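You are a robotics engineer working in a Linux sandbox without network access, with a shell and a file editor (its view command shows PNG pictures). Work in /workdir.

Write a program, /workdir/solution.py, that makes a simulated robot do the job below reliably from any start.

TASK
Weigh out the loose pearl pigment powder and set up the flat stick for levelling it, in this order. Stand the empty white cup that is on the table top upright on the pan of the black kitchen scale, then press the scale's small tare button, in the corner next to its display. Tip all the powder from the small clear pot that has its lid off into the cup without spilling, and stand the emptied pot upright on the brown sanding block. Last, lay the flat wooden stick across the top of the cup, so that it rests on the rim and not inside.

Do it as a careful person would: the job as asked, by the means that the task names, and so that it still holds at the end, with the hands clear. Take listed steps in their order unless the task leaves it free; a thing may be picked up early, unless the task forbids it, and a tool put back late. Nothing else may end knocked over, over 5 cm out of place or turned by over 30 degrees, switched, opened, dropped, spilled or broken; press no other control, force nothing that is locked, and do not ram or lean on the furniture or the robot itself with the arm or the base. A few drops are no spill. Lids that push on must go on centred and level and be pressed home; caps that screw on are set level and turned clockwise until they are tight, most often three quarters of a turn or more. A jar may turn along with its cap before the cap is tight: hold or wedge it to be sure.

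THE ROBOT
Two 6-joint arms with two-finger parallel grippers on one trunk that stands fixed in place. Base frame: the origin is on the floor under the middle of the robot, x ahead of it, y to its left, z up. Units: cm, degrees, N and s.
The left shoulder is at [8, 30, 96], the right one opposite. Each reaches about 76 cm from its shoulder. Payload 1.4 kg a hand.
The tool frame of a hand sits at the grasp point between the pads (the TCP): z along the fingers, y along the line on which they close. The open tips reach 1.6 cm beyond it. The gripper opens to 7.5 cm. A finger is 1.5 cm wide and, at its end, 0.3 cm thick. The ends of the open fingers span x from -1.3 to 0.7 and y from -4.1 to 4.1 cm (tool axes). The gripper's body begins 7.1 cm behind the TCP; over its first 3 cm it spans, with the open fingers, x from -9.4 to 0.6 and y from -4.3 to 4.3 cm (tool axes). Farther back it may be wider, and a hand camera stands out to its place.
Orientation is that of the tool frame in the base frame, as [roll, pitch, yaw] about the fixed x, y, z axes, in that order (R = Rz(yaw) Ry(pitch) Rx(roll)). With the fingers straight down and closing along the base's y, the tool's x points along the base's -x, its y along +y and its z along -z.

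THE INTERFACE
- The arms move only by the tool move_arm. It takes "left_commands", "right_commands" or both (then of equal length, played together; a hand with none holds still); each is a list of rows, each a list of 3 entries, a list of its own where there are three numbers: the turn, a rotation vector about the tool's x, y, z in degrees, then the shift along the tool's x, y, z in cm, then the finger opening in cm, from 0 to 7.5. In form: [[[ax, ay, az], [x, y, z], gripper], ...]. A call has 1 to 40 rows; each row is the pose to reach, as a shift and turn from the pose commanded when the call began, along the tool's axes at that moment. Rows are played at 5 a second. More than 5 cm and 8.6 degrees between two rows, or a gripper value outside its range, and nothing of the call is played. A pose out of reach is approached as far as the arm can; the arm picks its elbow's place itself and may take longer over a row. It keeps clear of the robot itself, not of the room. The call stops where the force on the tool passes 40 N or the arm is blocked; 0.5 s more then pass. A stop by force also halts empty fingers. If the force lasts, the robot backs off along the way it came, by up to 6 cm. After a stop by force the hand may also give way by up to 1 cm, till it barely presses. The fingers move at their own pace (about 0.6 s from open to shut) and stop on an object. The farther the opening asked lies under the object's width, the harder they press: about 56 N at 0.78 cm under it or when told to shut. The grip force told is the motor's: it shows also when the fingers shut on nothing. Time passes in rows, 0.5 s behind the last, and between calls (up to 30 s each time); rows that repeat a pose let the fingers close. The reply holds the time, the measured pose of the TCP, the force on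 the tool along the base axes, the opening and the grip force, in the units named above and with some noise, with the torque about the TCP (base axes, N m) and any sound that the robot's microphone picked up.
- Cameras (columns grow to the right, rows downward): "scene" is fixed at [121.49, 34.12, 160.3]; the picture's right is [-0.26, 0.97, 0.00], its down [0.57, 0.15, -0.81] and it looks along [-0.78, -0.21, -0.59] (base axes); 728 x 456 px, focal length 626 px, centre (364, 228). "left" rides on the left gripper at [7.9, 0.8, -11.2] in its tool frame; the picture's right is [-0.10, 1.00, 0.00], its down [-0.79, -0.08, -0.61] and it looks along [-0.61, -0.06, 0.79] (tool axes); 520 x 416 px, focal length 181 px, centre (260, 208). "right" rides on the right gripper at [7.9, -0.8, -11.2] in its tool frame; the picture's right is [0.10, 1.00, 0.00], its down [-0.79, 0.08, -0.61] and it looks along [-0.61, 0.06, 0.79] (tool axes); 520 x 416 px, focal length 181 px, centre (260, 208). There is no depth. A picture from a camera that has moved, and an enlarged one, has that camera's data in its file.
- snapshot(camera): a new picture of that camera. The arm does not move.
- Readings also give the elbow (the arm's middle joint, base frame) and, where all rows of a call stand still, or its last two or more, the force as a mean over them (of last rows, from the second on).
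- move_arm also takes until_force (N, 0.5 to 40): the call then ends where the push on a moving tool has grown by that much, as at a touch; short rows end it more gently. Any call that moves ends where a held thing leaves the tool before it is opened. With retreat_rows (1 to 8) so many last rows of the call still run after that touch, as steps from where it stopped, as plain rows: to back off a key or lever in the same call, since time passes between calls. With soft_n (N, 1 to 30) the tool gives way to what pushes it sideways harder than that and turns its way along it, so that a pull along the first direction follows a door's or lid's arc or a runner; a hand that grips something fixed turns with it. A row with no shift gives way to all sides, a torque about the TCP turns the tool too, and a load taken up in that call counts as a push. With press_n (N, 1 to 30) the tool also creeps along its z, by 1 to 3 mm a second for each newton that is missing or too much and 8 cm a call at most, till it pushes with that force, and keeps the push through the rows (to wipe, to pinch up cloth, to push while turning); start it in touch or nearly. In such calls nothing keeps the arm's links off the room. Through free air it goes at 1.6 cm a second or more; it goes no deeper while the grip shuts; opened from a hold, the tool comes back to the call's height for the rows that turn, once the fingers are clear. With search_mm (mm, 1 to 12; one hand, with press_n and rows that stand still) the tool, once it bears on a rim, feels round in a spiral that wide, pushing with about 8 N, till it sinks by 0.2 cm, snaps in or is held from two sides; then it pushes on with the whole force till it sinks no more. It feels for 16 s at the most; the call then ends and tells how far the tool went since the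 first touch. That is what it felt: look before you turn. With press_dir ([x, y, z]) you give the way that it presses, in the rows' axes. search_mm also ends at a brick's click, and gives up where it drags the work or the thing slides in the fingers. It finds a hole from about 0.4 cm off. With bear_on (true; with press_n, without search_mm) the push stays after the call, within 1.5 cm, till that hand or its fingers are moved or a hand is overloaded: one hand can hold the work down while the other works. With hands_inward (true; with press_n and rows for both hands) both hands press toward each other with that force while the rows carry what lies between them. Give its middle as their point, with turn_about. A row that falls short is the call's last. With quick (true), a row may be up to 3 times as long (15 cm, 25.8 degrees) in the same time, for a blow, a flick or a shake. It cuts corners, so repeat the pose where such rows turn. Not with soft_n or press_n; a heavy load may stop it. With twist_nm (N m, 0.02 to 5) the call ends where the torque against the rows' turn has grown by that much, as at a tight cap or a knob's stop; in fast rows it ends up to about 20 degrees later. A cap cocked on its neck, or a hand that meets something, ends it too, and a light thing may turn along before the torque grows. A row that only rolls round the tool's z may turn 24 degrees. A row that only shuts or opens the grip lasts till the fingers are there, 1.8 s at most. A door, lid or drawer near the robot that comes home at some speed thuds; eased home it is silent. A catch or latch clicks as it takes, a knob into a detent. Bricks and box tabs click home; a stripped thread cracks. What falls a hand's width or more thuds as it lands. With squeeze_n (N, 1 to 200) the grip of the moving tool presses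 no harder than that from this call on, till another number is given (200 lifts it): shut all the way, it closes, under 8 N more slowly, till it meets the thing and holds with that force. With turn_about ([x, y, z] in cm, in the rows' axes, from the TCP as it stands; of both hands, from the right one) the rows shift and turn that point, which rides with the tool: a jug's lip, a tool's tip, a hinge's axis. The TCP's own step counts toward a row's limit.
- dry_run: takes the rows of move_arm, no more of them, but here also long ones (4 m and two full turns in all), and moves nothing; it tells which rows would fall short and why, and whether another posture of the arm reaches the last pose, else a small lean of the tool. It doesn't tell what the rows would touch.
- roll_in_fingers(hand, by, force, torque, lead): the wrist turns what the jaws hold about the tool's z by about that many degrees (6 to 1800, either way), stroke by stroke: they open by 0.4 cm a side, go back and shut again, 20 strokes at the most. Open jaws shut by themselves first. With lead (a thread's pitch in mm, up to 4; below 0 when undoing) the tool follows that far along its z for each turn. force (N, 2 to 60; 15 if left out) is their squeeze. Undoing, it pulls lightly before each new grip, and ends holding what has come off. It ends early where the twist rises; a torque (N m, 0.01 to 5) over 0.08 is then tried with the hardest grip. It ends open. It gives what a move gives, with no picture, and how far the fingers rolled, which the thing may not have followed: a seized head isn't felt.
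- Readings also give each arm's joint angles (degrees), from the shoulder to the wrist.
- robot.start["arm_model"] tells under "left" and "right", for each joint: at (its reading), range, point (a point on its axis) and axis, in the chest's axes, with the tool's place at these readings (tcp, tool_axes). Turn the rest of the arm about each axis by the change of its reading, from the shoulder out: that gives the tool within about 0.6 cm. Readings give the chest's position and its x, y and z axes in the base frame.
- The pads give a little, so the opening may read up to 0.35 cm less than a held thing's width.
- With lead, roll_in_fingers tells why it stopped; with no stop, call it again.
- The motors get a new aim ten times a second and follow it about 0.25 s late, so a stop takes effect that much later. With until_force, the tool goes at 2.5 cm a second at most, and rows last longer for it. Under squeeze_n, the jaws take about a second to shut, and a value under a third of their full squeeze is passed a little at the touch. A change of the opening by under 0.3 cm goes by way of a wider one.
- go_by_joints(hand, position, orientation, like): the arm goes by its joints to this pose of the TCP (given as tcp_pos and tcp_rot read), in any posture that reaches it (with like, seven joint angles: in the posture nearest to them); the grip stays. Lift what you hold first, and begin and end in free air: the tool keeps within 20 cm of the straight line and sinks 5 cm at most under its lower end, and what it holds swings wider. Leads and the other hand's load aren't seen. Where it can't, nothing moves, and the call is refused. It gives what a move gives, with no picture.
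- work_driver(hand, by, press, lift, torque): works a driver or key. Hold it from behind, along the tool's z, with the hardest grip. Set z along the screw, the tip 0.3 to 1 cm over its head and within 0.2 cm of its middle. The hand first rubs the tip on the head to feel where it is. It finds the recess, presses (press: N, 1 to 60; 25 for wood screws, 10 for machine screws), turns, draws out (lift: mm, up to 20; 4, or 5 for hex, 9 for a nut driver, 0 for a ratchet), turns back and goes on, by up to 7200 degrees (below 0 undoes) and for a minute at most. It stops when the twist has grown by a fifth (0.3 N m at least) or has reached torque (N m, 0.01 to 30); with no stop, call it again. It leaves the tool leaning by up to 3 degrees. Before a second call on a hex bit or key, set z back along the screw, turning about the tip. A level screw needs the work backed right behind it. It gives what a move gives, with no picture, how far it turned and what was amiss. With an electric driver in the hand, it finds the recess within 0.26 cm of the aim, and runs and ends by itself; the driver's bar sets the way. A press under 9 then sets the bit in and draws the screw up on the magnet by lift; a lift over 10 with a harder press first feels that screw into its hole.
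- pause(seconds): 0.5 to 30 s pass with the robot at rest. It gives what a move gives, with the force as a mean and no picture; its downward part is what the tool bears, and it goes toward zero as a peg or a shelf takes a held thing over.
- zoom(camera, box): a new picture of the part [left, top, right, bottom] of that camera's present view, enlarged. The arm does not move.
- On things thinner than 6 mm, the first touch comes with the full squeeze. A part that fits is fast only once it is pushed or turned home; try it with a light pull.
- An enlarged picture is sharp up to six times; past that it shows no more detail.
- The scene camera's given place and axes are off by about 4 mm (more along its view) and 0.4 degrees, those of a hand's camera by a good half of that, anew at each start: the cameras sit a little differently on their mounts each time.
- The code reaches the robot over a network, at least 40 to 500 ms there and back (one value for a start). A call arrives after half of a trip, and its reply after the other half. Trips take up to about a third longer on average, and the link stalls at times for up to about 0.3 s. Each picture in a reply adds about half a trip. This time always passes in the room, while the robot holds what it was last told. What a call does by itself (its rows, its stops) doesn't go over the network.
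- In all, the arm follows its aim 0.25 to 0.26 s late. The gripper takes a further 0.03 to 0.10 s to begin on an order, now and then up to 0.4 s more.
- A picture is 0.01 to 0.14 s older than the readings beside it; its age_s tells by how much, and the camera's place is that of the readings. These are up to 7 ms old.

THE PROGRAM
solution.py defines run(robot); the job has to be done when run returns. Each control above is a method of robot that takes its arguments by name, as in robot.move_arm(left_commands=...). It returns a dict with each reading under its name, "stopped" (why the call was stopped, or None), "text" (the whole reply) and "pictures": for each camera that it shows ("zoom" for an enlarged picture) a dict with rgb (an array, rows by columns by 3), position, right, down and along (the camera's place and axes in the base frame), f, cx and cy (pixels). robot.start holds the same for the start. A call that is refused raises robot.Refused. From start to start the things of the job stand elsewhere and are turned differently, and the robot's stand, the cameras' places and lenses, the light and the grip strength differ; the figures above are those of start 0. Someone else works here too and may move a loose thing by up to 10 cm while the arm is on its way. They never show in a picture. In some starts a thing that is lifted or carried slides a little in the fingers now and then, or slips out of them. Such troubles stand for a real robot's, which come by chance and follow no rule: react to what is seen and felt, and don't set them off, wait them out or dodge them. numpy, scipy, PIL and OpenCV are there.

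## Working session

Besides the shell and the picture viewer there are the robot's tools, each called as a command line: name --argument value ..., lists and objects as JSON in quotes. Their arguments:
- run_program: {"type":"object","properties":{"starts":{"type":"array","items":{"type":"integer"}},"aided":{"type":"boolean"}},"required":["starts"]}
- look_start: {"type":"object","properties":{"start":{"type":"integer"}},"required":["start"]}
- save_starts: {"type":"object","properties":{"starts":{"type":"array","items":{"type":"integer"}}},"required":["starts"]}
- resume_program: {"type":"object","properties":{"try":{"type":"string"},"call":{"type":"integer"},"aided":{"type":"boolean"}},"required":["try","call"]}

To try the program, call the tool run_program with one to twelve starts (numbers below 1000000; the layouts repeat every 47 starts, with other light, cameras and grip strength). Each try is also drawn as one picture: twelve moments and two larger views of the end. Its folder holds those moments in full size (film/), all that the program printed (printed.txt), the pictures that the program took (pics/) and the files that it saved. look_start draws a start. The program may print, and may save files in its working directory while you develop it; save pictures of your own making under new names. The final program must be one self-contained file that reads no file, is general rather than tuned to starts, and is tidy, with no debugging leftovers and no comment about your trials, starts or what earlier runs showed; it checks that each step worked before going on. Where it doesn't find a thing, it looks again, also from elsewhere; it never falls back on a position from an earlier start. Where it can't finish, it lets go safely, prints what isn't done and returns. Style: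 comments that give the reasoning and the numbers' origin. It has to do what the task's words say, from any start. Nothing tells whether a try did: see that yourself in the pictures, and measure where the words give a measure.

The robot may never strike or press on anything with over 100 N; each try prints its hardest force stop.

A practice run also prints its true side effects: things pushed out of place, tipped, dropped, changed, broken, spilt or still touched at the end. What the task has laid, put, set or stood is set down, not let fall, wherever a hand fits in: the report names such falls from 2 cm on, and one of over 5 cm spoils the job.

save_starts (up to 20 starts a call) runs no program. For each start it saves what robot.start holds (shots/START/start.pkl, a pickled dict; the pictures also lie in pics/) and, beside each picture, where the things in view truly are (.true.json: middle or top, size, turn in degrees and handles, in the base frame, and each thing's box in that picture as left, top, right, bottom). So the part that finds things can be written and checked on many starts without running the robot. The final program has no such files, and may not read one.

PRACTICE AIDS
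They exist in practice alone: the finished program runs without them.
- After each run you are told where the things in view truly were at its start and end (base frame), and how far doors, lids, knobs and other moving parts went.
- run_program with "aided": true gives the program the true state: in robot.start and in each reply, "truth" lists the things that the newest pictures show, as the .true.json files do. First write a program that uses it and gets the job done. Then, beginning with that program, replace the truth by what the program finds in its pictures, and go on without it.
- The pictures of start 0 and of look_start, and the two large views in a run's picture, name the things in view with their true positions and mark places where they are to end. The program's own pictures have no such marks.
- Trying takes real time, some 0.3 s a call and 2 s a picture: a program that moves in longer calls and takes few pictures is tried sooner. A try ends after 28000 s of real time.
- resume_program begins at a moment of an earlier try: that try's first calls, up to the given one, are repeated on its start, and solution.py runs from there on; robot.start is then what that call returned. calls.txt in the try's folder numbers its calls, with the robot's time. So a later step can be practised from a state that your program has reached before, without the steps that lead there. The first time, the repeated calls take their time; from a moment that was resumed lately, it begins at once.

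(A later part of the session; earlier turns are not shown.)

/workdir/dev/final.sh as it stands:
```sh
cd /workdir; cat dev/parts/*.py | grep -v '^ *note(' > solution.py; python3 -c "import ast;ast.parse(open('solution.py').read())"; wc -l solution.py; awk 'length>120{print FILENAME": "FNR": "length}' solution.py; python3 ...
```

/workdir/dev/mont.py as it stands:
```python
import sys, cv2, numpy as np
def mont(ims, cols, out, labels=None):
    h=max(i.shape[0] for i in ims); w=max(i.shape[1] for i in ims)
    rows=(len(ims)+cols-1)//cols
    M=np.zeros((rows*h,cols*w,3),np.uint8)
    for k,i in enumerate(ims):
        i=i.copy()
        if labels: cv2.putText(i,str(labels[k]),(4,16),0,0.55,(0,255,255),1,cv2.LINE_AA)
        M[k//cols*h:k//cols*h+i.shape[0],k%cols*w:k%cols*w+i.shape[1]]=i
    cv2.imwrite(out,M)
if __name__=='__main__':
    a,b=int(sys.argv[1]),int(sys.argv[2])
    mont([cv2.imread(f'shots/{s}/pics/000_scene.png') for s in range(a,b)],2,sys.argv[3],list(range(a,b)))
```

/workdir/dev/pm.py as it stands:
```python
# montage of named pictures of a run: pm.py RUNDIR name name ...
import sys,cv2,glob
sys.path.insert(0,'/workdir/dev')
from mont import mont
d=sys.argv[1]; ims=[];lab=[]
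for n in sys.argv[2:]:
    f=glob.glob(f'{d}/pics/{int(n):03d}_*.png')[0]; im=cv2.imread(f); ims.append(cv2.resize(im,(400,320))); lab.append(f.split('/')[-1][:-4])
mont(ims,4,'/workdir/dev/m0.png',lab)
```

save_starts --starts '[1000,1001,1002,1003,1004,1005,1006,1007,1008,1009,1010,1011,1012,1013,1014,1015,1016,1017,1018,1019]'

```text
shots/1000: start.pkl, pics/000_scene.true.json, pics/000_right.true.json, pics/000_left.true.json
shots/1001: start.pkl, pics/000_scene.true.json, pics/000_right.true.json, pics/000_left.true.json
shots/1002: start.pkl, pics/000_scene.true.json, pics/000_right.true.json, pics/000_left.true.json
shots/1003: start.pkl, pics/000_scene.true.json, pics/000_right.true.json, pics/000_left.true.json
shots/1004: start.pkl, pics/000_scene.true.json, pics/000_right.true.json, pics/000_left.true.json
shots/1005: start.pkl, pics/000_scene.true.json, pics/000_right.true.json, pics/000_left.true.json
shots/1006: start.pkl, pics/000_scene.true.json, pics/000_right.true.json, pics/000_left.true.json
shots/1007: start.pkl, pics/000_scene.true.json, pics/000_right.true.json, pics/000_left.true.json
shots/1008: start.pkl, pics/000_scene.true.json, pics/000_right.true.json, pics/000_left.true.json
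shots/1009: start.pkl, pics/000_scene.true.json, pics/000_right.true.json, pics/000_left.true.json
shots/1010: start.pkl, pics/000_scene.true.json, pics/000_right.true.json, pics/000_left.true.json
shots/1011: start.pkl, pics/000_scene.true.json, pics/000_right.true.json, pics/000_left.true.json
shots/1012: start.pkl, pics/000_scene.true.json, pics/000_right.true.json, pics/000_left.true.json
shots/1013: start.pkl, pics/000_scene.true.json, pics/000_right.true.json, pics/000_left.true.json
shots/1014: start.pkl, pics/000_scene.true.json, pics/000_right.true.json, pics/000_left.true.json
shots/1015: start.pkl, pics/000_scene.true.json, pics/000_right.true.json, pics/000_left.true.json
shots/1016: start.pkl, pics/000_scene.true.json, pics/000_right.true.json, pics/000_left.true.json
shots/1017: start.pkl, pics/000_scene.true.json, pics/000_right.true.json, pics/000_left.true.json
shots/1018: start.pkl, pics/000_scene.true.json, pics/000_right.true.json, pics/000_left.true.json
shots/1019: start.pkl, pics/000_scene.true.json, pics/000_right.true.json, pics/000_left.true.json
```

```bash
cd /workdir && wc -l solution.py && grep -n "views\[1:\]" solution.py && grep -c -E "note\(|truth|Spy" solution.py; ls shots | sort -n | tail -22 | tr '\n' ' '; ls runs | tail -3
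```

```text
1827 solution.py
1476:        return any(self.eyes.seek(name, some, least=SURE / 3, fallen=True) for some in (views, views[1:]))
0
93 173 1000 1001 1002 1003 1004 1005 1006 1007 1008 1009 1010 1011 1012 1013 1014 1015 1016 1017 1018 1019 049_start60
049_start79
050_start190
```

save_starts --starts '[1021,1022,1023,1024,1025,1027,1028,1029,1030,1031,1032,1033,1034,1035,1036,1037,1038,1039,1040,1041]'

```text
shots/1021: start.pkl, pics/000_scene.true.json, pics/000_right.true.json, pics/000_left.true.json
shots/1022: start.pkl, pics/000_scene.true.json, pics/000_right.true.json, pics/000_left.true.json
shots/1023: start.pkl, pics/000_scene.true.json, pics/000_right.true.json, pics/000_left.true.json
shots/1024: start.pkl, pics/000_scene.true.json, pics/000_right.true.json, pics/000_left.true.json
shots/1025: start.pkl, pics/000_scene.true.json, pics/000_right.true.json, pics/000_left.true.json
shots/1027: start.pkl, pics/000_scene.true.json, pics/000_right.true.json, pics/000_left.true.json
shots/1028: start.pkl, pics/000_scene.true.json, pics/000_right.true.json, pics/000_left.true.json
shots/1029: start.pkl, pics/000_scene.true.json, pics/000_right.true.json, pics/000_left.true.json
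shots/1030: start.pkl, pics/000_scene.true.json, pics/000_right.true.json, pics/000_left.true.json
shots/1031: start.pkl, pics/000_scene.true.json, pics/000_right.true.json, pics/000_left.true.json
shots/1032: start.pkl, pics/000_scene.true.json, pics/000_right.true.json, pics/000_left.true.json
shots/1033: start.pkl, pics/000_scene.true.json, pics/000_right.true.json, pics/000_left.true.json
shots/1034: start.pkl, pics/000_scene.true.json, pics/000_right.true.json, pics/000_left.true.json
shots/1035: start.pkl, pics/000_scene.true.json, pics/000_right.true.json, pics/000_left.true.json
shots/1036: start.pkl, pics/000_scene.true.json, pics/000_right.true.json, pics/000_left.true.json
shots/1037: start.pkl, pics/000_scene.true.json, pics/000_right.true.json, pics/000_left.true.json
shots/1038: start.pkl, pics/000_scene.true.json, pics/000_right.true.json, pics/000_left.true.json
shots/1039: start.pkl, pics/000_scene.true.json, pics/000_right.true.json, pics/000_left.true.json
shots/1040: start.pkl, pics/000_scene.true.json, pics/000_right.true.json, pics/000_left.true.json
shots/1041: start.pkl, pics/000_scene.true.json, pics/000_right.true.json, pics/000_left.true.json
```

save_starts --starts '[1042,1043,1044,1045,1046,1047,1048,1049,1050,1051,1052,1053,1054,1055,1056,1057,1058,1059,1060,1061]'

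```text
shots/1042: start.pkl, pics/000_scene.true.json, pics/000_right.true.json, pics/000_left.true.json
shots/1043: start.pkl, pics/000_scene.true.json, pics/000_right.true.json, pics/000_left.true.json
shots/1044: start.pkl, pics/000_scene.true.json, pics/000_right.true.json, pics/000_left.true.json
shots/1045: start.pkl, pics/000_scene.true.json, pics/000_right.true.json, pics/000_left.true.json
shots/1046: start.pkl, pics/000_scene.true.json, pics/000_right.true.json, pics/000_left.true.json
shots/1047: start.pkl, pics/000_scene.true.json, pics/000_right.true.json, pics/000_left.true.json
shots/1048: start.pkl, pics/000_scene.true.json, pics/000_right.true.json, pics/000_left.true.json
shots/1049: start.pkl, pics/000_scene.true.json, pics/000_right.true.json, pics/000_left.true.json
shots/1050: start.pkl, pics/000_scene.true.json, pics/000_right.true.json, pics/000_left.true.json
shots/1051: start.pkl, pics/000_scene.true.json, pics/000_right.true.json, pics/000_left.true.json
shots/1052: start.pkl, pics/000_scene.true.json, pics/000_right.true.json, pics/000_left.true.json
shots/1053: start.pkl, pics/000_scene.true.json, pics/000_right.true.json, pics/000_left.true.json
shots/1054: start.pkl, pics/000_scene.true.json, pics/000_right.true.json, pics/000_left.true.json
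shots/1055: start.pkl, pics/000_scene.true.json, pics/000_right.true.json, pics/000_left.true.json
shots/1056: start.pkl, pics/000_scene.true.json, pics/000_right.true.json, pics/000_left.true.json
shots/1057: start.pkl, pics/000_scene.true.json, pics/000_right.true.json, pics/000_left.true.json
shots/1058: start.pkl, pics/000_scene.true.json, pics/000_right.true.json, pics/000_left.true.json
shots/1059: start.pkl, pics/000_scene.true.json, pics/000_right.true.json, pics/000_left.true.json
shots/1060: start.pkl, pics/000_scene.true.json, pics/000_right.true.json, pics/000_left.true.json
shots/1061: start.pkl, pics/000_scene.true.json, pics/000_right.true.json, pics/000_left.true.json
```

save_starts --starts '[1062,1063,1064,1065,1066,1067,1068,1069,1070,1071,1072,1074,1075,1076,1077,1078,1079,1080,1081,1082]'

```text
shots/1062: start.pkl, pics/000_scene.true.json, pics/000_right.true.json, pics/000_left.true.json
shots/1063: start.pkl, pics/000_scene.true.json, pics/000_right.true.json, pics/000_left.true.json
shots/1064: start.pkl, pics/000_scene.true.json, pics/000_right.true.json, pics/000_left.true.json
shots/1065: start.pkl, pics/000_scene.true.json, pics/000_right.true.json, pics/000_left.true.json
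shots/1066: start.pkl, pics/000_scene.true.json, pics/000_right.true.json, pics/000_left.true.json
shots/1067: start.pkl, pics/000_scene.true.json, pics/000_right.true.json, pics/000_left.true.json
shots/1068: start.pkl, pics/000_scene.true.json, pics/000_right.true.json, pics/000_left.true.json
shots/1069: start.pkl, pics/000_scene.true.json, pics/000_right.true.json, pics/000_left.true.json
shots/1070: start.pkl, pics/000_scene.true.json, pics/000_right.true.json, pics/000_left.true.json
shots/1071: start.pkl, pics/000_scene.true.json, pics/000_right.true.json, pics/000_left.true.json
shots/1072: start.pkl, pics/000_scene.true.json, pics/000_right.true.json, pics/000_left.true.json
shots/1074: start.pkl, pics/000_scene.true.json, pics/000_right.true.json, pics/000_left.true.json
shots/1075: start.pkl, pics/000_scene.true.json, pics/000_right.true.json, pics/000_left.true.json
shots/1076: start.pkl, pics/000_scene.true.json, pics/000_right.true.json, pics/000_left.true.json
shots/1077: start.pkl, pics/000_scene.true.json, pics/000_right.true.json, pics/000_left.true.json
shots/1078: start.pkl, pics/000_scene.true.json, pics/000_right.true.json, pics/000_left.true.json
shots/1079: start.pkl, pics/000_scene.true.json, pics/000_right.true.json, pics/000_left.true.json
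shots/1080: start.pkl, pics/000_scene.true.json, pics/000_right.true.json, pics/000_left.true.json
shots/1081: start.pkl, pics/000_scene.true.json, pics/000_right.true.json, pics/000_left.true.json
shots/1082: start.pkl, pics/000_scene.true.json, pics/000_right.true.json, pics/000_left.true.json
```

save_starts --starts '[1083,1084,1085,1086,1087,1088,1089,1090,1091,1092,1093,1094,1095,1096,1097,1098,1099,1100,1101,1102]'

```text
shots/1083: start.pkl, pics/000_scene.true.json, pics/000_right.true.json, pics/000_left.true.json
shots/1084: start.pkl, pics/000_scene.true.json, pics/000_right.true.json, pics/000_left.true.json
shots/1085: start.pkl, pics/000_scene.true.json, pics/000_right.true.json, pics/000_left.true.json
shots/1086: start.pkl, pics/000_scene.true.json, pics/000_right.true.json, pics/000_left.true.json
shots/1087: start.pkl, pics/000_scene.true.json, pics/000_right.true.json, pics/000_left.true.json
shots/1088: start.pkl, pics/000_scene.true.json, pics/000_right.true.json, pics/000_left.true.json
shots/1089: start.pkl, pics/000_scene.true.json, pics/000_right.true.json, pics/000_left.true.json
shots/1090: start.pkl, pics/000_scene.true.json, pics/000_right.true.json, pics/000_left.true.json
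shots/1091: start.pkl, pics/000_scene.true.json, pics/000_right.true.json, pics/000_left.true.json
shots/1092: start.pkl, pics/000_scene.true.json, pics/000_right.true.json, pics/000_left.true.json
shots/1093: start.pkl, pics/000_scene.true.json, pics/000_right.true.json, pics/000_left.true.json
shots/1094: start.pkl, pics/000_scene.true.json, pics/000_right.true.json, pics/000_left.true.json
shots/1095: start.pkl, pics/000_scene.true.json, pics/000_right.true.json, pics/000_left.true.json
shots/1096: start.pkl, pics/000_scene.true.json, pics/000_right.true.json, pics/000_left.true.json
shots/1097: start.pkl, pics/000_scene.true.json, pics/000_right.true.json, pics/000_left.true.json
shots/1098: start.pkl, pics/000_scene.true.json, pics/000_right.true.json, pics/000_left.true.json
shots/1099: start.pkl, pics/000_scene.true.json, pics/000_right.true.json, pics/000_left.true.json
shots/1100: start.pkl, pics/000_scene.true.json, pics/000_right.true.json, pics/000_left.true.json
shots/1101: start.pkl, pics/000_scene.true.json, pics/000_right.true.json, pics/000_left.true.json
shots/1102: start.pkl, pics/000_scene.true.json, pics/000_right.true.json, pics/000_left.true.json
```

```bash
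cd /workdir && python3 - <<'E'
import glob,cv2,numpy as np,re,sys
sys.path.insert(0,'dev')
from mont import mont
R={}
for d in sorted(glob.glob('shots/1[01]??')):
    s=int(d[6:]); r=[]
    for c in ('scene','left','right'):
        im=cv2.imread(f'{d}/pics/000_{c}.png'); b=im[...,0]
        pale=b>0.6*np.percentile(b,92)
        r+=[(b>=248).sum()/pale.sum(), np.percentile(b,92), pale.mean()]
    R[s]=r
S=np.array(list(R)); A=np.array(list(R.values()))
for name,col,sign in [('scene burnt',0,-1),('left burnt',3,-1),('right burnt',6,-1),('scene dark',1,1),('left dark',4,1),('right dark',7,1),('scene little bench',2,1)]:
    o=np.argsort(sign*A[:,col])[:6]; print(name,[(int(S[k]),round(float(A[k,col]),2)) for k in o])
b=cv2.imread('runs/048_start190/pics/000_scene.png')[...,0]; pale=b>0.6*np.percentile(b,92); print('190',(b>=248).sum()/pale.sum(),pale.mean())
o=np.argsort(-A[:,0])[:6].tolist()+np.argsort(A[:,1])[:3].tolist()+np.argsort(A[:,2])[:3].tolist()
mont([cv2.resize(cv2.imread(f'shots/{S[k]}/pics/000_scene.png'),(480,300)) for k in o],3,'dev/m0.png',[str(S[k]) for k in o])
E
```

```text
scene burnt [(1012, 0.54), (1077, 0.32), (1049, 0.29), (1090, 0.21), (1041, 0.2), (1011, 0.19)]
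left burnt [(1015, 0.81), (1031, 0.77), (1094, 0.72), (1044, 0.72), (1077, 0.71), (1049, 0.71)]
right burnt [(1021, 0.78), (1102, 0.71), (1053, 0.7), (1022, 0.69), (1012, 0.68), (1085, 0.68)]
scene dark [(1071, 179.0), (1031, 187.0), (1023, 188.0), (1005, 189.0), (1002, 192.0), (1076, 193.0)]
left dark [(1080, 168.0), (1050, 178.0), (1051, 182.0), (1023, 186.0), (1058, 197.0), (1005, 197.0)]
right dark [(1028, 155.0), (1065, 172.0), (1089, 184.0), (1023, 185.0), (1090, 185.0), (1000, 185.0)]
scene little bench [(1021, 0.34), (1095, 0.34), (1016, 0.35), (1036, 0.35), (1046, 0.37), (1058, 0.37)]
190 0.6853461812443988 0.3932698332369385
```

View /workdir/dev/m0.png

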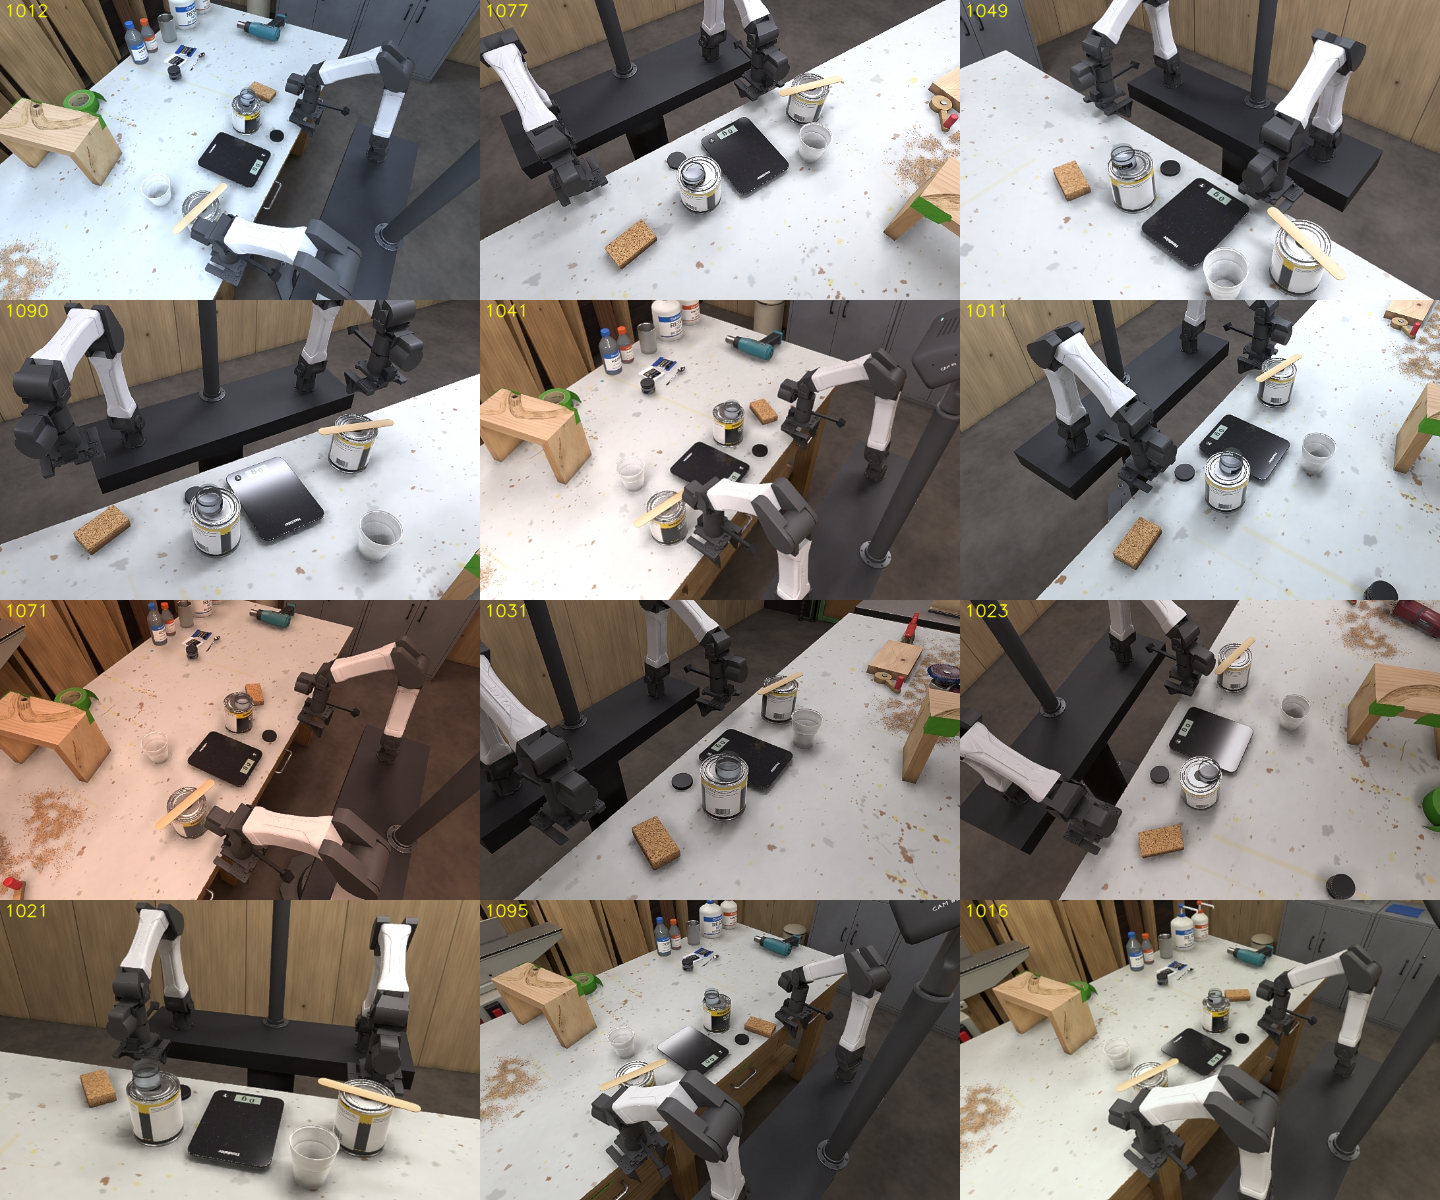

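```bash
cd /workdir && sh dev/final.sh && cp solution.py dev/solution_clean_v9.py; cp -r dev/parts dev/parts_v9; md5sum solution.py dev/solution_clean_v9.py
```

```text
1827 solution.py
0f4ab772bdf884713ed072cc86fa5a05  solution.pymd5sum: dev/solution_clean_v9.py: No such file or directory
```

run_program --starts '[1012,1015,1021,1023,1031,1049,1071,1095]'

```text
start 1012: the program ran to its end; ended at 338 s after 120 calls; force stops 0; side effects: small paint tin was pushed out of place; picture: runs/056_start1012/film.png
truly, at the start (base frame, cm): mixing cup middle [64.9, 23.6, 94.7], turned 156.0 degrees; kitchen scale pan top [52.8, -0.9, 91.8], turned -90.0 degrees; kitchen scale tare button middle [42.4, -6.4, 91.9], slid to -0.0 (shut 0.0, open 0.2); pearl pigment pot middle [55.3, -19.3, 104.0], turned -55.0 degrees; sanding block middle [56.9, -36.1, 91.5], turned -6.0 degrees; stir stick middle [48.0, 24.1, 101.9], turned -105.0 degrees; lid middle [42.0, -17.9, 90.5], turned -90.0 degrees; gloss paint tin middle [48.0, 24.1, 95.9], turned -90.0 degrees; gloss paint tin middle [55.0, -17.9, 95.9], turned -90.0 degrees; kitchen scale middle [51.0, -0.9, 90.9], turned -90.0 degrees; mixing drawer middle [56.5, -51.8, 76.5], slid to 0.0 (shut 0.0, open 38.0); glove drawer middle [56.4, -0.5, 76.5], slid to 0.0 (shut 0.0, open 38.0); clamp drawer middle [56.5, 60.2, 76.5], slid to 0.0 (shut 0.0, open 38.0)
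truly, at the end (base frame, cm): mixing cup middle [52.8, -0.8, 96.5], turned 114.0 degrees; kitchen scale tare button middle [42.4, -6.4, 91.9], slid to -0.0 (shut 0.0, open 0.2); pearl pigment pot middle [57.8, -22.9, 104.0], turned -57.0 degrees; sanding block middle [56.9, -36.1, 91.5], turned -6.0 degrees; stir stick middle [48.0, 24.1, 101.9], turned -105.0 degrees
truly, parts that move: kitchen scale tare button slides from 0 (shut) to 2 (open) mm: -0 at the start, -0 to 2 on the way, -0 at the end; mixing drawer slides from 0 (shut) to 380 (open) mm: 0 at the start, 0 to 0 on the way, 0 at the end; glove drawer slides from 0 (shut) to 380 (open) mm: 0 at the start, 0 to 0 on the way, 0 at the end; clamp drawer slides from 0 (shut) to 380 (open) mm: 0 at the start, 0 to 0 on the way, 0 at the end
Stopped: the pot is nowhere to be seen. Not done: tipping the powder into the cup, standing the pot on the block, laying the stick across the cup, the last check.

start 1015: the program ran to its end; ended at 527 s after 257 calls; force stops 0; side effects: none; picture: runs/056_start1015/film.png
truly, at the start (base frame, cm): mixing cup middle [71.1, 22.4, 94.7], turned 127.0 degrees; kitchen scale pan top [57.8, 3.8, 91.8], turned -90.0 degrees; kitchen scale tare button middle [47.4, -1.7, 91.9], slid to -0.0 (shut 0.0, open 0.2); pearl pigment pot middle [60.9, -12.3, 104.0], turned -81.0 degrees; sanding block middle [47.6, -26.5, 91.5], turned 71.0 degrees; stir stick middle [53.0, 28.8, 101.9], turned -105.0 degrees; lid middle [47.0, -13.2, 90.5], turned -90.0 degrees; gloss paint tin middle [53.0, 28.8, 95.9], turned -90.0 degrees; mixing drawer middle [61.5, -36.8, 76.5], slid to 0.0 (shut 0.0, open 38.0); gloss paint tin middle [60.0, -13.2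, 95.9], turned -90.0 degrees; glove drawer middle [61.4, 14.5, 76.5], slid to 0.0 (shut 0.0, open 38.0); kitchen scale middle [56.0, 3.8, 90.9], turned -90.0 degrees
truly, at the end (base frame, cm): mixing cup middle [57.4, 4.1, 96.5], turned 120.0 degrees; kitchen scale pan top [57.8, 3.8, 91.8], turned -90.0 degrees; kitchen scale tare button middle [47.4, -1.7, 91.9], slid to -0.0 (shut 0.0, open 0.2); pearl pigment pot middle [47.7, -26.7, 95.2], turned 167.0 degrees; sanding block middle [47.6, -26.5, 91.5], turned 71.0 degrees; stir stick middle [57.3, 4.7, 101.4], turned -104.0 degrees
truly, parts that move: kitchen scale tare button slides from 0 (shut) to 2 (open) mm: -0 at the start, -0 to 1.4 on the way, -0 at the end; mixing drawer slides from 0 (shut) to 380 (open) mm: 0 at the start, 0 to 0 on the way, 0 at the end; glove drawer slides from 0 (shut) to 380 (open) mm: 0 at the start, 0 to 0 on the way, 0 at the end; heat gun fan turns from 0 (shut) to 360 (open) degrees: 0 at the start, 0 to 0 on the way, 0 at the end
Stopped: the things do not stay as they were set. Not done: the last check.

start 1021: the program ran to its end; ended at 434 s after 172 calls; force stops 0; side effects: none; picture: runs/056_start1021/film.png
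truly, at the start (base frame, cm): mixing cup middle [66.0, 17.6, 94.7], turned -90.0 degrees; kitchen scale pan top [57.8, 1.6, 91.8], turned -90.0 degrees; kitchen scale tare button middle [47.4, -3.9, 91.9], slid to -0.0 (shut 0.0, open 0.2); pearl pigment pot middle [59.6, -16.8, 104.0], turned -36.0 degrees; sanding block middle [51.0, -34.9, 91.5], turned -139.0 degrees; stir stick middle [53.0, 26.6, 101.9], turned -105.0 degrees; lid middle [47.0, -15.4, 90.5], turned -90.0 degrees; gloss paint tin middle [53.0, 26.6, 95.9], turned -90.0 degrees; gloss paint tin middle [60.0, -15.4, 95.9], turned -90.0 degrees; glove drawer middle [61.4, -15.5, 76.5], slid to 0.0 (shut 0.0, open 38.0); clamp drawer middle [61.5, 45.2, 76.5], slid to 0.0 (shut 0.0, open 38.0); kitchen scale middle [56.0, 1.6, 90.9], turned -90.0 degrees
truly, at the end (base frame, cm): mixing cup middle [57.9, 1.6, 96.5], turned -110.0 degrees; kitchen scale pan top [57.8, 1.6, 91.8], turned -90.0 degrees; kitchen scale tare button middle [47.4, -3.9, 91.9], slid to -0.0 (shut 0.0, open 0.2); pearl pigment pot middle [50.8, -35.0, 95.2], turned -24.0 degrees; sanding block middle [51.0, -34.9, 91.5], turned -139.0 degrees; stir stick middle [57.7, 1.3, 101.4], turned -105.0 degrees
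truly, parts that move: kitchen scale tare button slides from 0 (shut) to 2 (open) mm: -0 at the start, -0 to 2 on the way, -0 at the end; glove drawer slides from 0 (shut) to 380 (open) mm: 0 at the start, 0 to 0 on the way, 0 at the end; clamp drawer slides from 0 (shut) to 380 (open) mm: 0 at the start, 0 to 0 on the way, 0 at the end; cam clamp lever turns from 0 (shut) to 90 (open) degrees: 0 at the start, 0 to 0 on the way, 0 at the end
Done: the powder is in the tared cup, the pot is on the block and the stick lies across the rim.

start 1023: the program ran to its end; ended at 396 s after 168 calls; force stops 0; side effects: none; picture: runs/056_start1023/film.png
truly, at the start (base frame, cm): mixing cup middle [70.8, 23.5, 94.7], turned 79.0 degrees; kitchen scale pan top [52.8, 7.8, 91.8], turned -90.0 degrees; kitchen scale tare button middle [42.4, 2.3, 91.9], slid to -0.0 (shut 0.0, open 0.2); pearl pigment pot middle [57.0, -8.3, 104.0], turned 97.0 degrees; sanding block middle [51.5, -26.2, 91.5], turned 36.0 degrees; stir stick middle [48.0, 32.8, 101.9], turned -105.0 degrees; gloss paint tin middle [48.0, 32.8, 95.9], turned -90.0 degrees; lid middle [42.0, -9.2, 90.5], turned -90.0 degrees; kitchen scale middle [51.0, 7.8, 90.9], turned -90.0 degrees; mixing drawer middle [56.5, -41.8, 76.5], slid to 0.0 (shut 0.0, open 38.0); glove drawer middle [56.4, 9.5, 76.5], slid to 0.0 (shut 0.0, open 38.0); gloss paint tin middle [55.0, -9.2, 95.9], turned -90.0 degrees
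truly, at the end (base frame, cm): mixing cup middle [52.8, 7.6, 96.5], turned 77.0 degrees; kitchen scale pan top [52.8, 7.8, 91.8], turned -90.0 degrees; kitchen scale tare button middle [42.4, 2.3, 91.9], slid to -0.0 (shut 0.0, open 0.2); pearl pigment pot middle [51.6, -26.0, 95.2], turned 111.0 degrees; sanding block middle [51.5, -26.2, 91.5], turned 36.0 degrees; stir stick middle [52.9, 7.3, 101.4], turned -105.0 degrees; gloss paint tin middle [48.0, 32.8, 95.9], turned -90.0 degrees
truly, parts that move: kitchen scale tare button slides from 0 (shut) to 2 (open) mm: -0 at the start, -0 to 2 on the way, -0 at the end; mixing drawer slides from 0 (shut) to 380 (open) mm: 0 at the start, 0 to 0 on the way, 0 at the end; glove drawer slides from 0 (shut) to 380 (open) mm: 0 at the start, 0 to 0 on the way, 0 at the end
Done: the powder is in the tared cup, the pot is on the block and the stick lies across the rim.

start 1031: the program ran to its end; ended at 479 s after 190 calls; force stops 0; side effects: none; picture: runs/056_start1031/film.png
truly, at the start (base frame, cm): mixing cup middle [66.0, 28.0, 94.7], turned -90.0 degrees; kitchen scale pan top [57.8, 12.0, 91.8], turned -90.0 degrees; kitchen scale tare button middle [47.4, 6.5, 91.9], slid to -0.0 (shut 0.0, open 0.2); pearl pigment pot middle [61.5, -5.7, 104.0], turned -109.0 degrees; sanding block middle [54.5, -23.4, 91.5], turned 158.0 degrees; stir stick middle [53.0, 37.0, 101.9], turned -105.0 degrees; gloss paint tin middle [53.0, 37.0, 95.9], turned -90.0 degrees; lid middle [47.0, -5.0, 90.5], turned -90.0 degrees; kitchen scale middle [56.0, 12.0, 90.9], turned -90.0 degrees; gloss paint tin middle [60.0, -5.0, 95.9], turned -90.0 degrees; glove drawer middle [61.4, -5.5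, 76.5], slid to 0.0 (shut 0.0, open 38.0); clamp drawer middle [61.5, 55.2, 76.5], slid to 0.0 (shut 0.0, open 38.0); mixing drawer middle [61.5, -56.8, 76.5], slid to 0.0 (shut 0.0, open 38.0)
truly, at the end (base frame, cm): mixing cup middle [57.7, 11.7, 96.5], turned -96.0 degrees; kitchen scale pan top [57.8, 12.0, 91.8], turned -90.0 degrees; kitchen scale tare button middle [47.4, 6.5, 91.9], slid to -0.0 (shut 0.0, open 0.2); pearl pigment pot middle [54.7, -23.3, 95.2], turned -99.0 degrees; sanding block middle [54.5, -23.4, 91.5], turned 158.0 degrees; stir stick middle [57.7, 11.7, 101.4], turned -105.0 degrees
truly, parts that move: kitchen scale tare button slides from 0 (shut) to 2 (open) mm: -0 at the start, -0 to 1.1 on the way, -0 at the end; glove drawer slides from 0 (shut) to 380 (open) mm: 0 at the start, 0 to 0 on the way, 0 at the end; clamp drawer slides from 0 (shut) to 380 (open) mm: 0 at the start, 0 to 0 on the way, 0 at the end; mixing drawer slides from 0 (shut) to 380 (open) mm: 0 at the start, 0 to 0 on the way, 0 at the end; cam clamp lever turns from 0 (shut) to 90 (open) degrees: 0 at the start, 0 to 0 on the way, 0 at the end
Done: the powder is in the tared cup, the pot is on the block and the stick lies across the rim.

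start 1049: the program ran to its end; ended at 439 s after 169 calls; force stops 0; side effects: none; picture: runs/056_start1049/film.png
truly, at the start (base frame, cm): mixing cup middle [61.0, 35.8, 94.7], turned -90.0 degrees; kitchen scale pan top [52.8, 19.8, 91.8], turned -90.0 degrees; kitchen scale tare button middle [42.4, 14.3, 91.9], slid to -0.0 (shut 0.0, open 0.2); pearl pigment pot middle [55.8, 1.8, 104.0], turned 98.0 degrees; sanding block middle [62.4, -13.1, 91.5], turned 71.0 degrees; stir stick middle [48.0, 44.8, 101.9], turned -105.0 degrees; kitchen scale middle [51.0, 19.8, 90.9], turned -90.0 degrees; gloss paint tin middle [48.0, 44.8, 95.9], turned -90.0 degrees; lid middle [42.0, 2.8, 90.5], turned -90.0 degrees; mixing drawer middle [56.5, -51.8, 76.5], slid to 0.0 (shut 0.0, open 38.0); gloss paint tin middle [55.0, 2.8, 95.9], turned -90.0 degrees; glove drawer middle [56.4, -0.5, 76.5], slid to 0.0 (shut 0.0, open 38.0); clamp drawer middle [56.5, 60.2, 76.5], slid to 0.0 (shut 0.0, open 38.0)
truly, at the end (base frame, cm): mixing cup middle [52.7, 19.8, 96.5], turned -80.0 degrees; kitchen scale pan top [52.8, 19.8, 91.8], turned -90.0 degrees; kitchen scale tare button middle [42.4, 14.3, 91.9], slid to -0.0 (shut 0.0, open 0.2); pearl pigment pot middle [62.3, -13.4, 95.2], turned 131.0 degrees; sanding block middle [62.4, -13.1, 91.5], turned 71.0 degrees; stir stick middle [52.8, 19.6, 101.4], turned -105.0 degrees; gloss paint tin middle [48.0, 44.8, 95.9], turned -90.0 degrees
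truly, parts that move: kitchen scale tare button slides from 0 (shut) to 2 (open) mm: -0 at the start, -0 to 2 on the way, -0 at the end; mixing drawer slides from 0 (shut) to 380 (open) mm: 0 at the start, 0 to 0 on the way, 0 at the end; glove drawer slides from 0 (shut) to 380 (open) mm: 0 at the start, 0 to 0 on the way, 0 at the end; clamp drawer slides from 0 (shut) to 380 (open) mm: 0 at the start, 0 to 0 on the way, 0 at the end
Done: the powder is in the tared cup, the pot is on the block and the stick lies across the rim.

start 1071: the program ran to its end; ended at 559 s after 252 calls; force stops 0; side effects: none; picture: runs/056_start1071/film.png
truly, at the start (base frame, cm): mixing cup middle [76.6, 12.6, 94.7], turned -4.0 degrees; kitchen scale pan top [57.8, 2.2, 91.8], turned -90.0 degrees; kitchen scale tare button middle [47.4, -3.3, 91.9], slid to -0.0 (shut 0.0, open 0.2); pearl pigment pot middle [57.9, -13.7, 104.0], turned 4.0 degrees; sanding block middle [61.9, -31.8, 91.5], turned 125.0 degrees; stir stick middle [53.0, 27.2, 101.9], turned -105.0 degrees; lid middle [47.0, -14.8, 90.5], turned -90.0 degrees; gloss paint tin middle [53.0, 27.2, 95.9], turned -90.0 degrees; gloss paint tin middle [60.0, -14.8, 95.9], turned -90.0 degrees; glove drawer middle [61.4, -15.5, 76.5], slid to 0.0 (shut 0.0, open 38.0); clamp drawer middle [61.5, 45.2, 76.5], slid to 0.0 (shut 0.0, open 38.0); kitchen scale middle [56.0, 2.2, 90.9], turned -90.0 degrees
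truly, at the end (base frame, cm): mixing cup middle [57.3, 2.4, 96.5], turned -2.0 degrees; kitchen scale pan top [57.8, 2.2, 91.8], turned -90.0 degrees; kitchen scale tare button middle [47.4, -3.3, 91.9], slid to -0.0 (shut 0.0, open 0.2); pearl pigment pot middle [62.0, -32.0, 95.2], turned 105.0 degrees; sanding block middle [61.9, -31.8, 91.5], turned 125.0 degrees; stir stick middle [57.1, 2.3, 101.4], turned -105.0 degrees
truly, parts that move: kitchen scale tare button slides from 0 (shut) to 2 (open) mm: -0 at the start, -0 to 1.8 on the way, -0 at the end; glove drawer slides from 0 (shut) to 380 (open) mm: 0 at the start, 0 to 0 on the way, 0 at the end; clamp drawer slides from 0 (shut) to 380 (open) mm: 0 at the start, 0 to 0 on the way, 0 at the end; mixing drawer slides from 0 (shut) to 380 (open) mm: 0 at the start, 0 to 0 on the way, 0 at the end; cam clamp lever turns from 0 (shut) to 90 (open) degrees: 0 at the start, 0 to 0 on the way, 0 at the end
Stopped: the things do not stay as they were set. Not done: the last check.

start 1095: the program ran to its end; ended at 483 s after 201 calls; force stops 0; side effects: none; picture: runs/056_start1095/film.png
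truly, at the start (base frame, cm): mixing cup middle [68.0, 18.0, 94.7], turned 170.0 degrees; kitchen scale pan top [52.8, 1.1, 91.8], turned -90.0 degrees; kitchen scale tare button middle [42.4, -4.4, 91.9], slid to -0.0 (shut 0.0, open 0.2); pearl pigment pot middle [56.1, -14.5, 104.0], turned 88.0 degrees; sanding block middle [40.7, -25.5, 91.5], turned 14.0 degrees; stir stick middle [48.0, 26.1, 101.9], turned -105.0 degrees; gloss paint tin middle [48.0, 26.1, 95.9], turned -90.0 degrees; lid middle [42.0, -15.9, 90.5], turned -90.0 degrees; clamp drawer middle [56.5, 50.2, 76.5], slid to 0.0 (shut 0.0, open 38.0); gloss paint tin middle [55.0, -15.9, 95.9], turned -90.0 degrees; mixing drawer middle [56.5, -61.8, 76.5], slid to 0.0 (shut 0.0, open 38.0); glove drawer middle [56.4, -10.5, 76.5], slid to 0.0 (shut 0.0, open 38.0); kitchen scale middle [51.0, 1.1, 90.9], turned -90.0 degrees
truly, at the end (base frame, cm): mixing cup middle [52.3, 1.1, 96.5], turned 165.0 degrees; kitchen scale pan top [52.8, 1.1, 91.8], turned -90.0 degrees; kitchen scale tare button middle [42.4, -4.4, 91.9], slid to -0.0 (shut 0.0, open 0.2); pearl pigment pot middle [40.8, -25.5, 95.2], turned 84.0 degrees; sanding block middle [40.7, -25.5, 91.5], turned 14.0 degrees; stir stick middle [51.8, 1.2, 101.4], turned -105.0 degrees
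truly, parts that move: kitchen scale tare button slides from 0 (shut) to 2 (open) mm: -0 at the start, -0 to 0.9 on the way, -0 at the end; clamp drawer slides from 0 (shut) to 380 (open) mm: 0 at the start, 0 to 0 on the way, 0 at the end; mixing drawer slides from 0 (shut) to 380 (open) mm: 0 at the start, 0 to 0 on the way, 0 at the end; glove drawer slides from 0 (shut) to 380 (open) mm: 0 at the start, 0 to 0 on the way, 0 at the end
Done: the powder is in the tared cup, the pot is on the block and the stick lies across the rim.
```

```bash
cd /workdir; cp solution.py dev/solution_clean_v9.py; cat runs/056_start1012/calls.txt | sed -n 45,125p | awk '{printf "%s:%s:%s ",$1,$2,$4}'; echo; ls runs/056_start1012/pics/*.png | sed 's/.*\///;s/.png//' | tr '\n' ' '
```

```text
45:123.2:snapshot 46:132.3:move_arm 47:133.9:move_arm 48:142.8:move_arm 49:151.4:move_arm 50:152.3:move_arm 51:152.4:snapshot 52:153.0:zoom 53:156.8:move_arm 54:158.1:move_arm 55:158.2:snapshot 56:158.5:zoom 57:162.7:move_arm 58:164.6:move_arm 59:164.7:snapshot 60:165.0:zoom 61:171.9:move_arm 62:172.1:snapshot 63:172.4:zoom 64:175.7:move_arm 65:177.0:move_arm 66:179.2:move_arm 67:181.7:move_arm 68:181.8:snapshot 69:182.1:zoom 70:189.2:move_arm 71:197.8:move_arm 72:199.5:move_arm 73:208.2:move_arm 74:208.4:snapshot 75:209.0:zoom 76:212.5:move_arm 77:214.4:move_arm 78:215.8:move_arm 79:218.3:move_arm 80:227.0:move_arm 81:227.9:move_arm 82:236.7:move_arm 83:242.0:move_arm 84:242.1:snapshot 85:242.4:zoom 86:245.2:move_arm 87:246.9:move_arm 88:247.1:snapshot 89:247.3:zoom 90:251.6:move_arm 91:253.2:move_arm 92:253.4:snapshot 93:253.6:zoom 94:258.4:move_arm 95:260.6:move_arm 96:263.3:move_arm 97:263.4:snapshot 98:263.7:zoom 99:273.4:move_arm 100:281.3:move_arm 101:281.4:zoom 102:282.0:snapshot 103:282.2:zoom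 104:282.4:zoom 105:282.7:zoom 106:282.9:zoom 107:292.9:move_arm 108:293.0:snapshot 109:297.8:move_arm 110:297.9:snapshot 111:302.6:move_arm 112:302.8:snapshot 113:311.1:move_arm 114:319.2:move_arm 115:319.4:snapshot 116:324.1:move_arm 117:324.2:snapshot 118:329.0:move_arm 119:329.1:snapshot 120:337.5:move_arm 
000_left 000_right 000_scene 004_scene 005_zoom 006_zoom 007_zoom 008_zoom 011_left 013_left 016_left 018_left 021_left 024_left 027_left 029_left 032_left 038_right 040_right 043_right 045_right 048_right 051_right 054_right 056_right 059_right 068_left 069_zoom 072_left 073_zoom 077_left 078_zoom 081_left 082_zoom 088_left 089_zoom 095_right 097_zoom 108_left 109_zoom 112_left 113_zoom 116_left 117_zoom 122_left 123_zoom 127_zoom 128_scene 129_zoom 130_zoom 131_zoom 132_zoom 134_left 137_left 139_left 143_right 145_right 147_right 
```

View /workdir/runs/056_start1012/film.png

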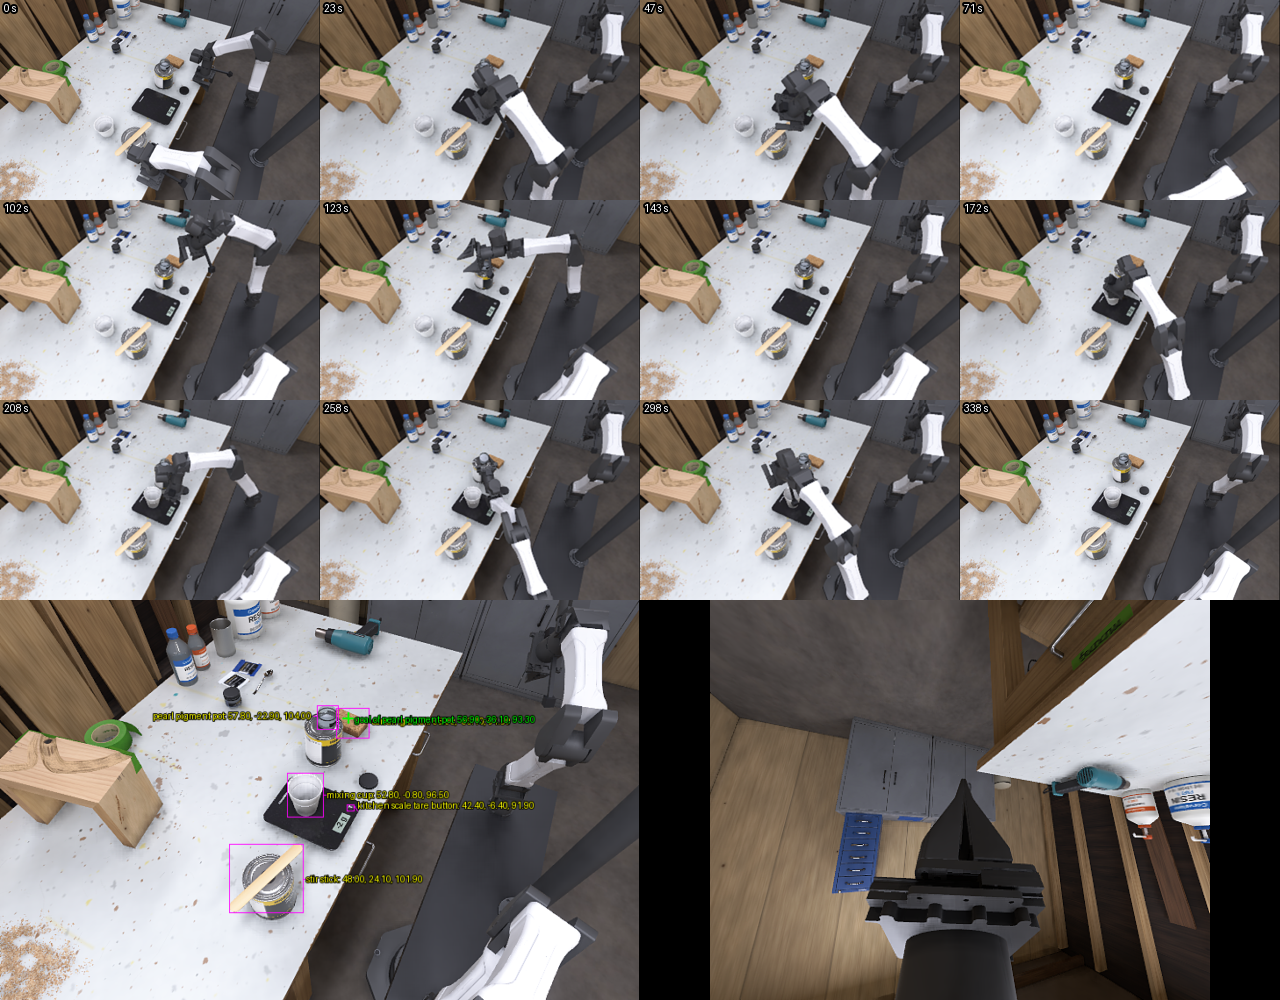

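```bash
cd /workdir && ls runs | tail -12 && wc -l dev/parts/* && python3 dev/pm.py runs/056_start1012 108 109 112 113 116 117 122 123
```

```text
049_start190
049_start60
049_start79
050_start190
056_start1012
056_start1015
056_start1021
056_start1023
056_start1031
056_start1049
056_start1071
056_start1095
  110 dev/parts/10_geo.py
  215 dev/parts/20_arm.py
  133 dev/parts/25_view.py
  192 dev/parts/30_cal.py
  276 dev/parts/35_things.py
  130 dev/parts/37_eyes.py
  227 dev/parts/40_plan.py
   63 dev/parts/42_pour.py
  501 dev/parts/90_job.py
 1847 total
```

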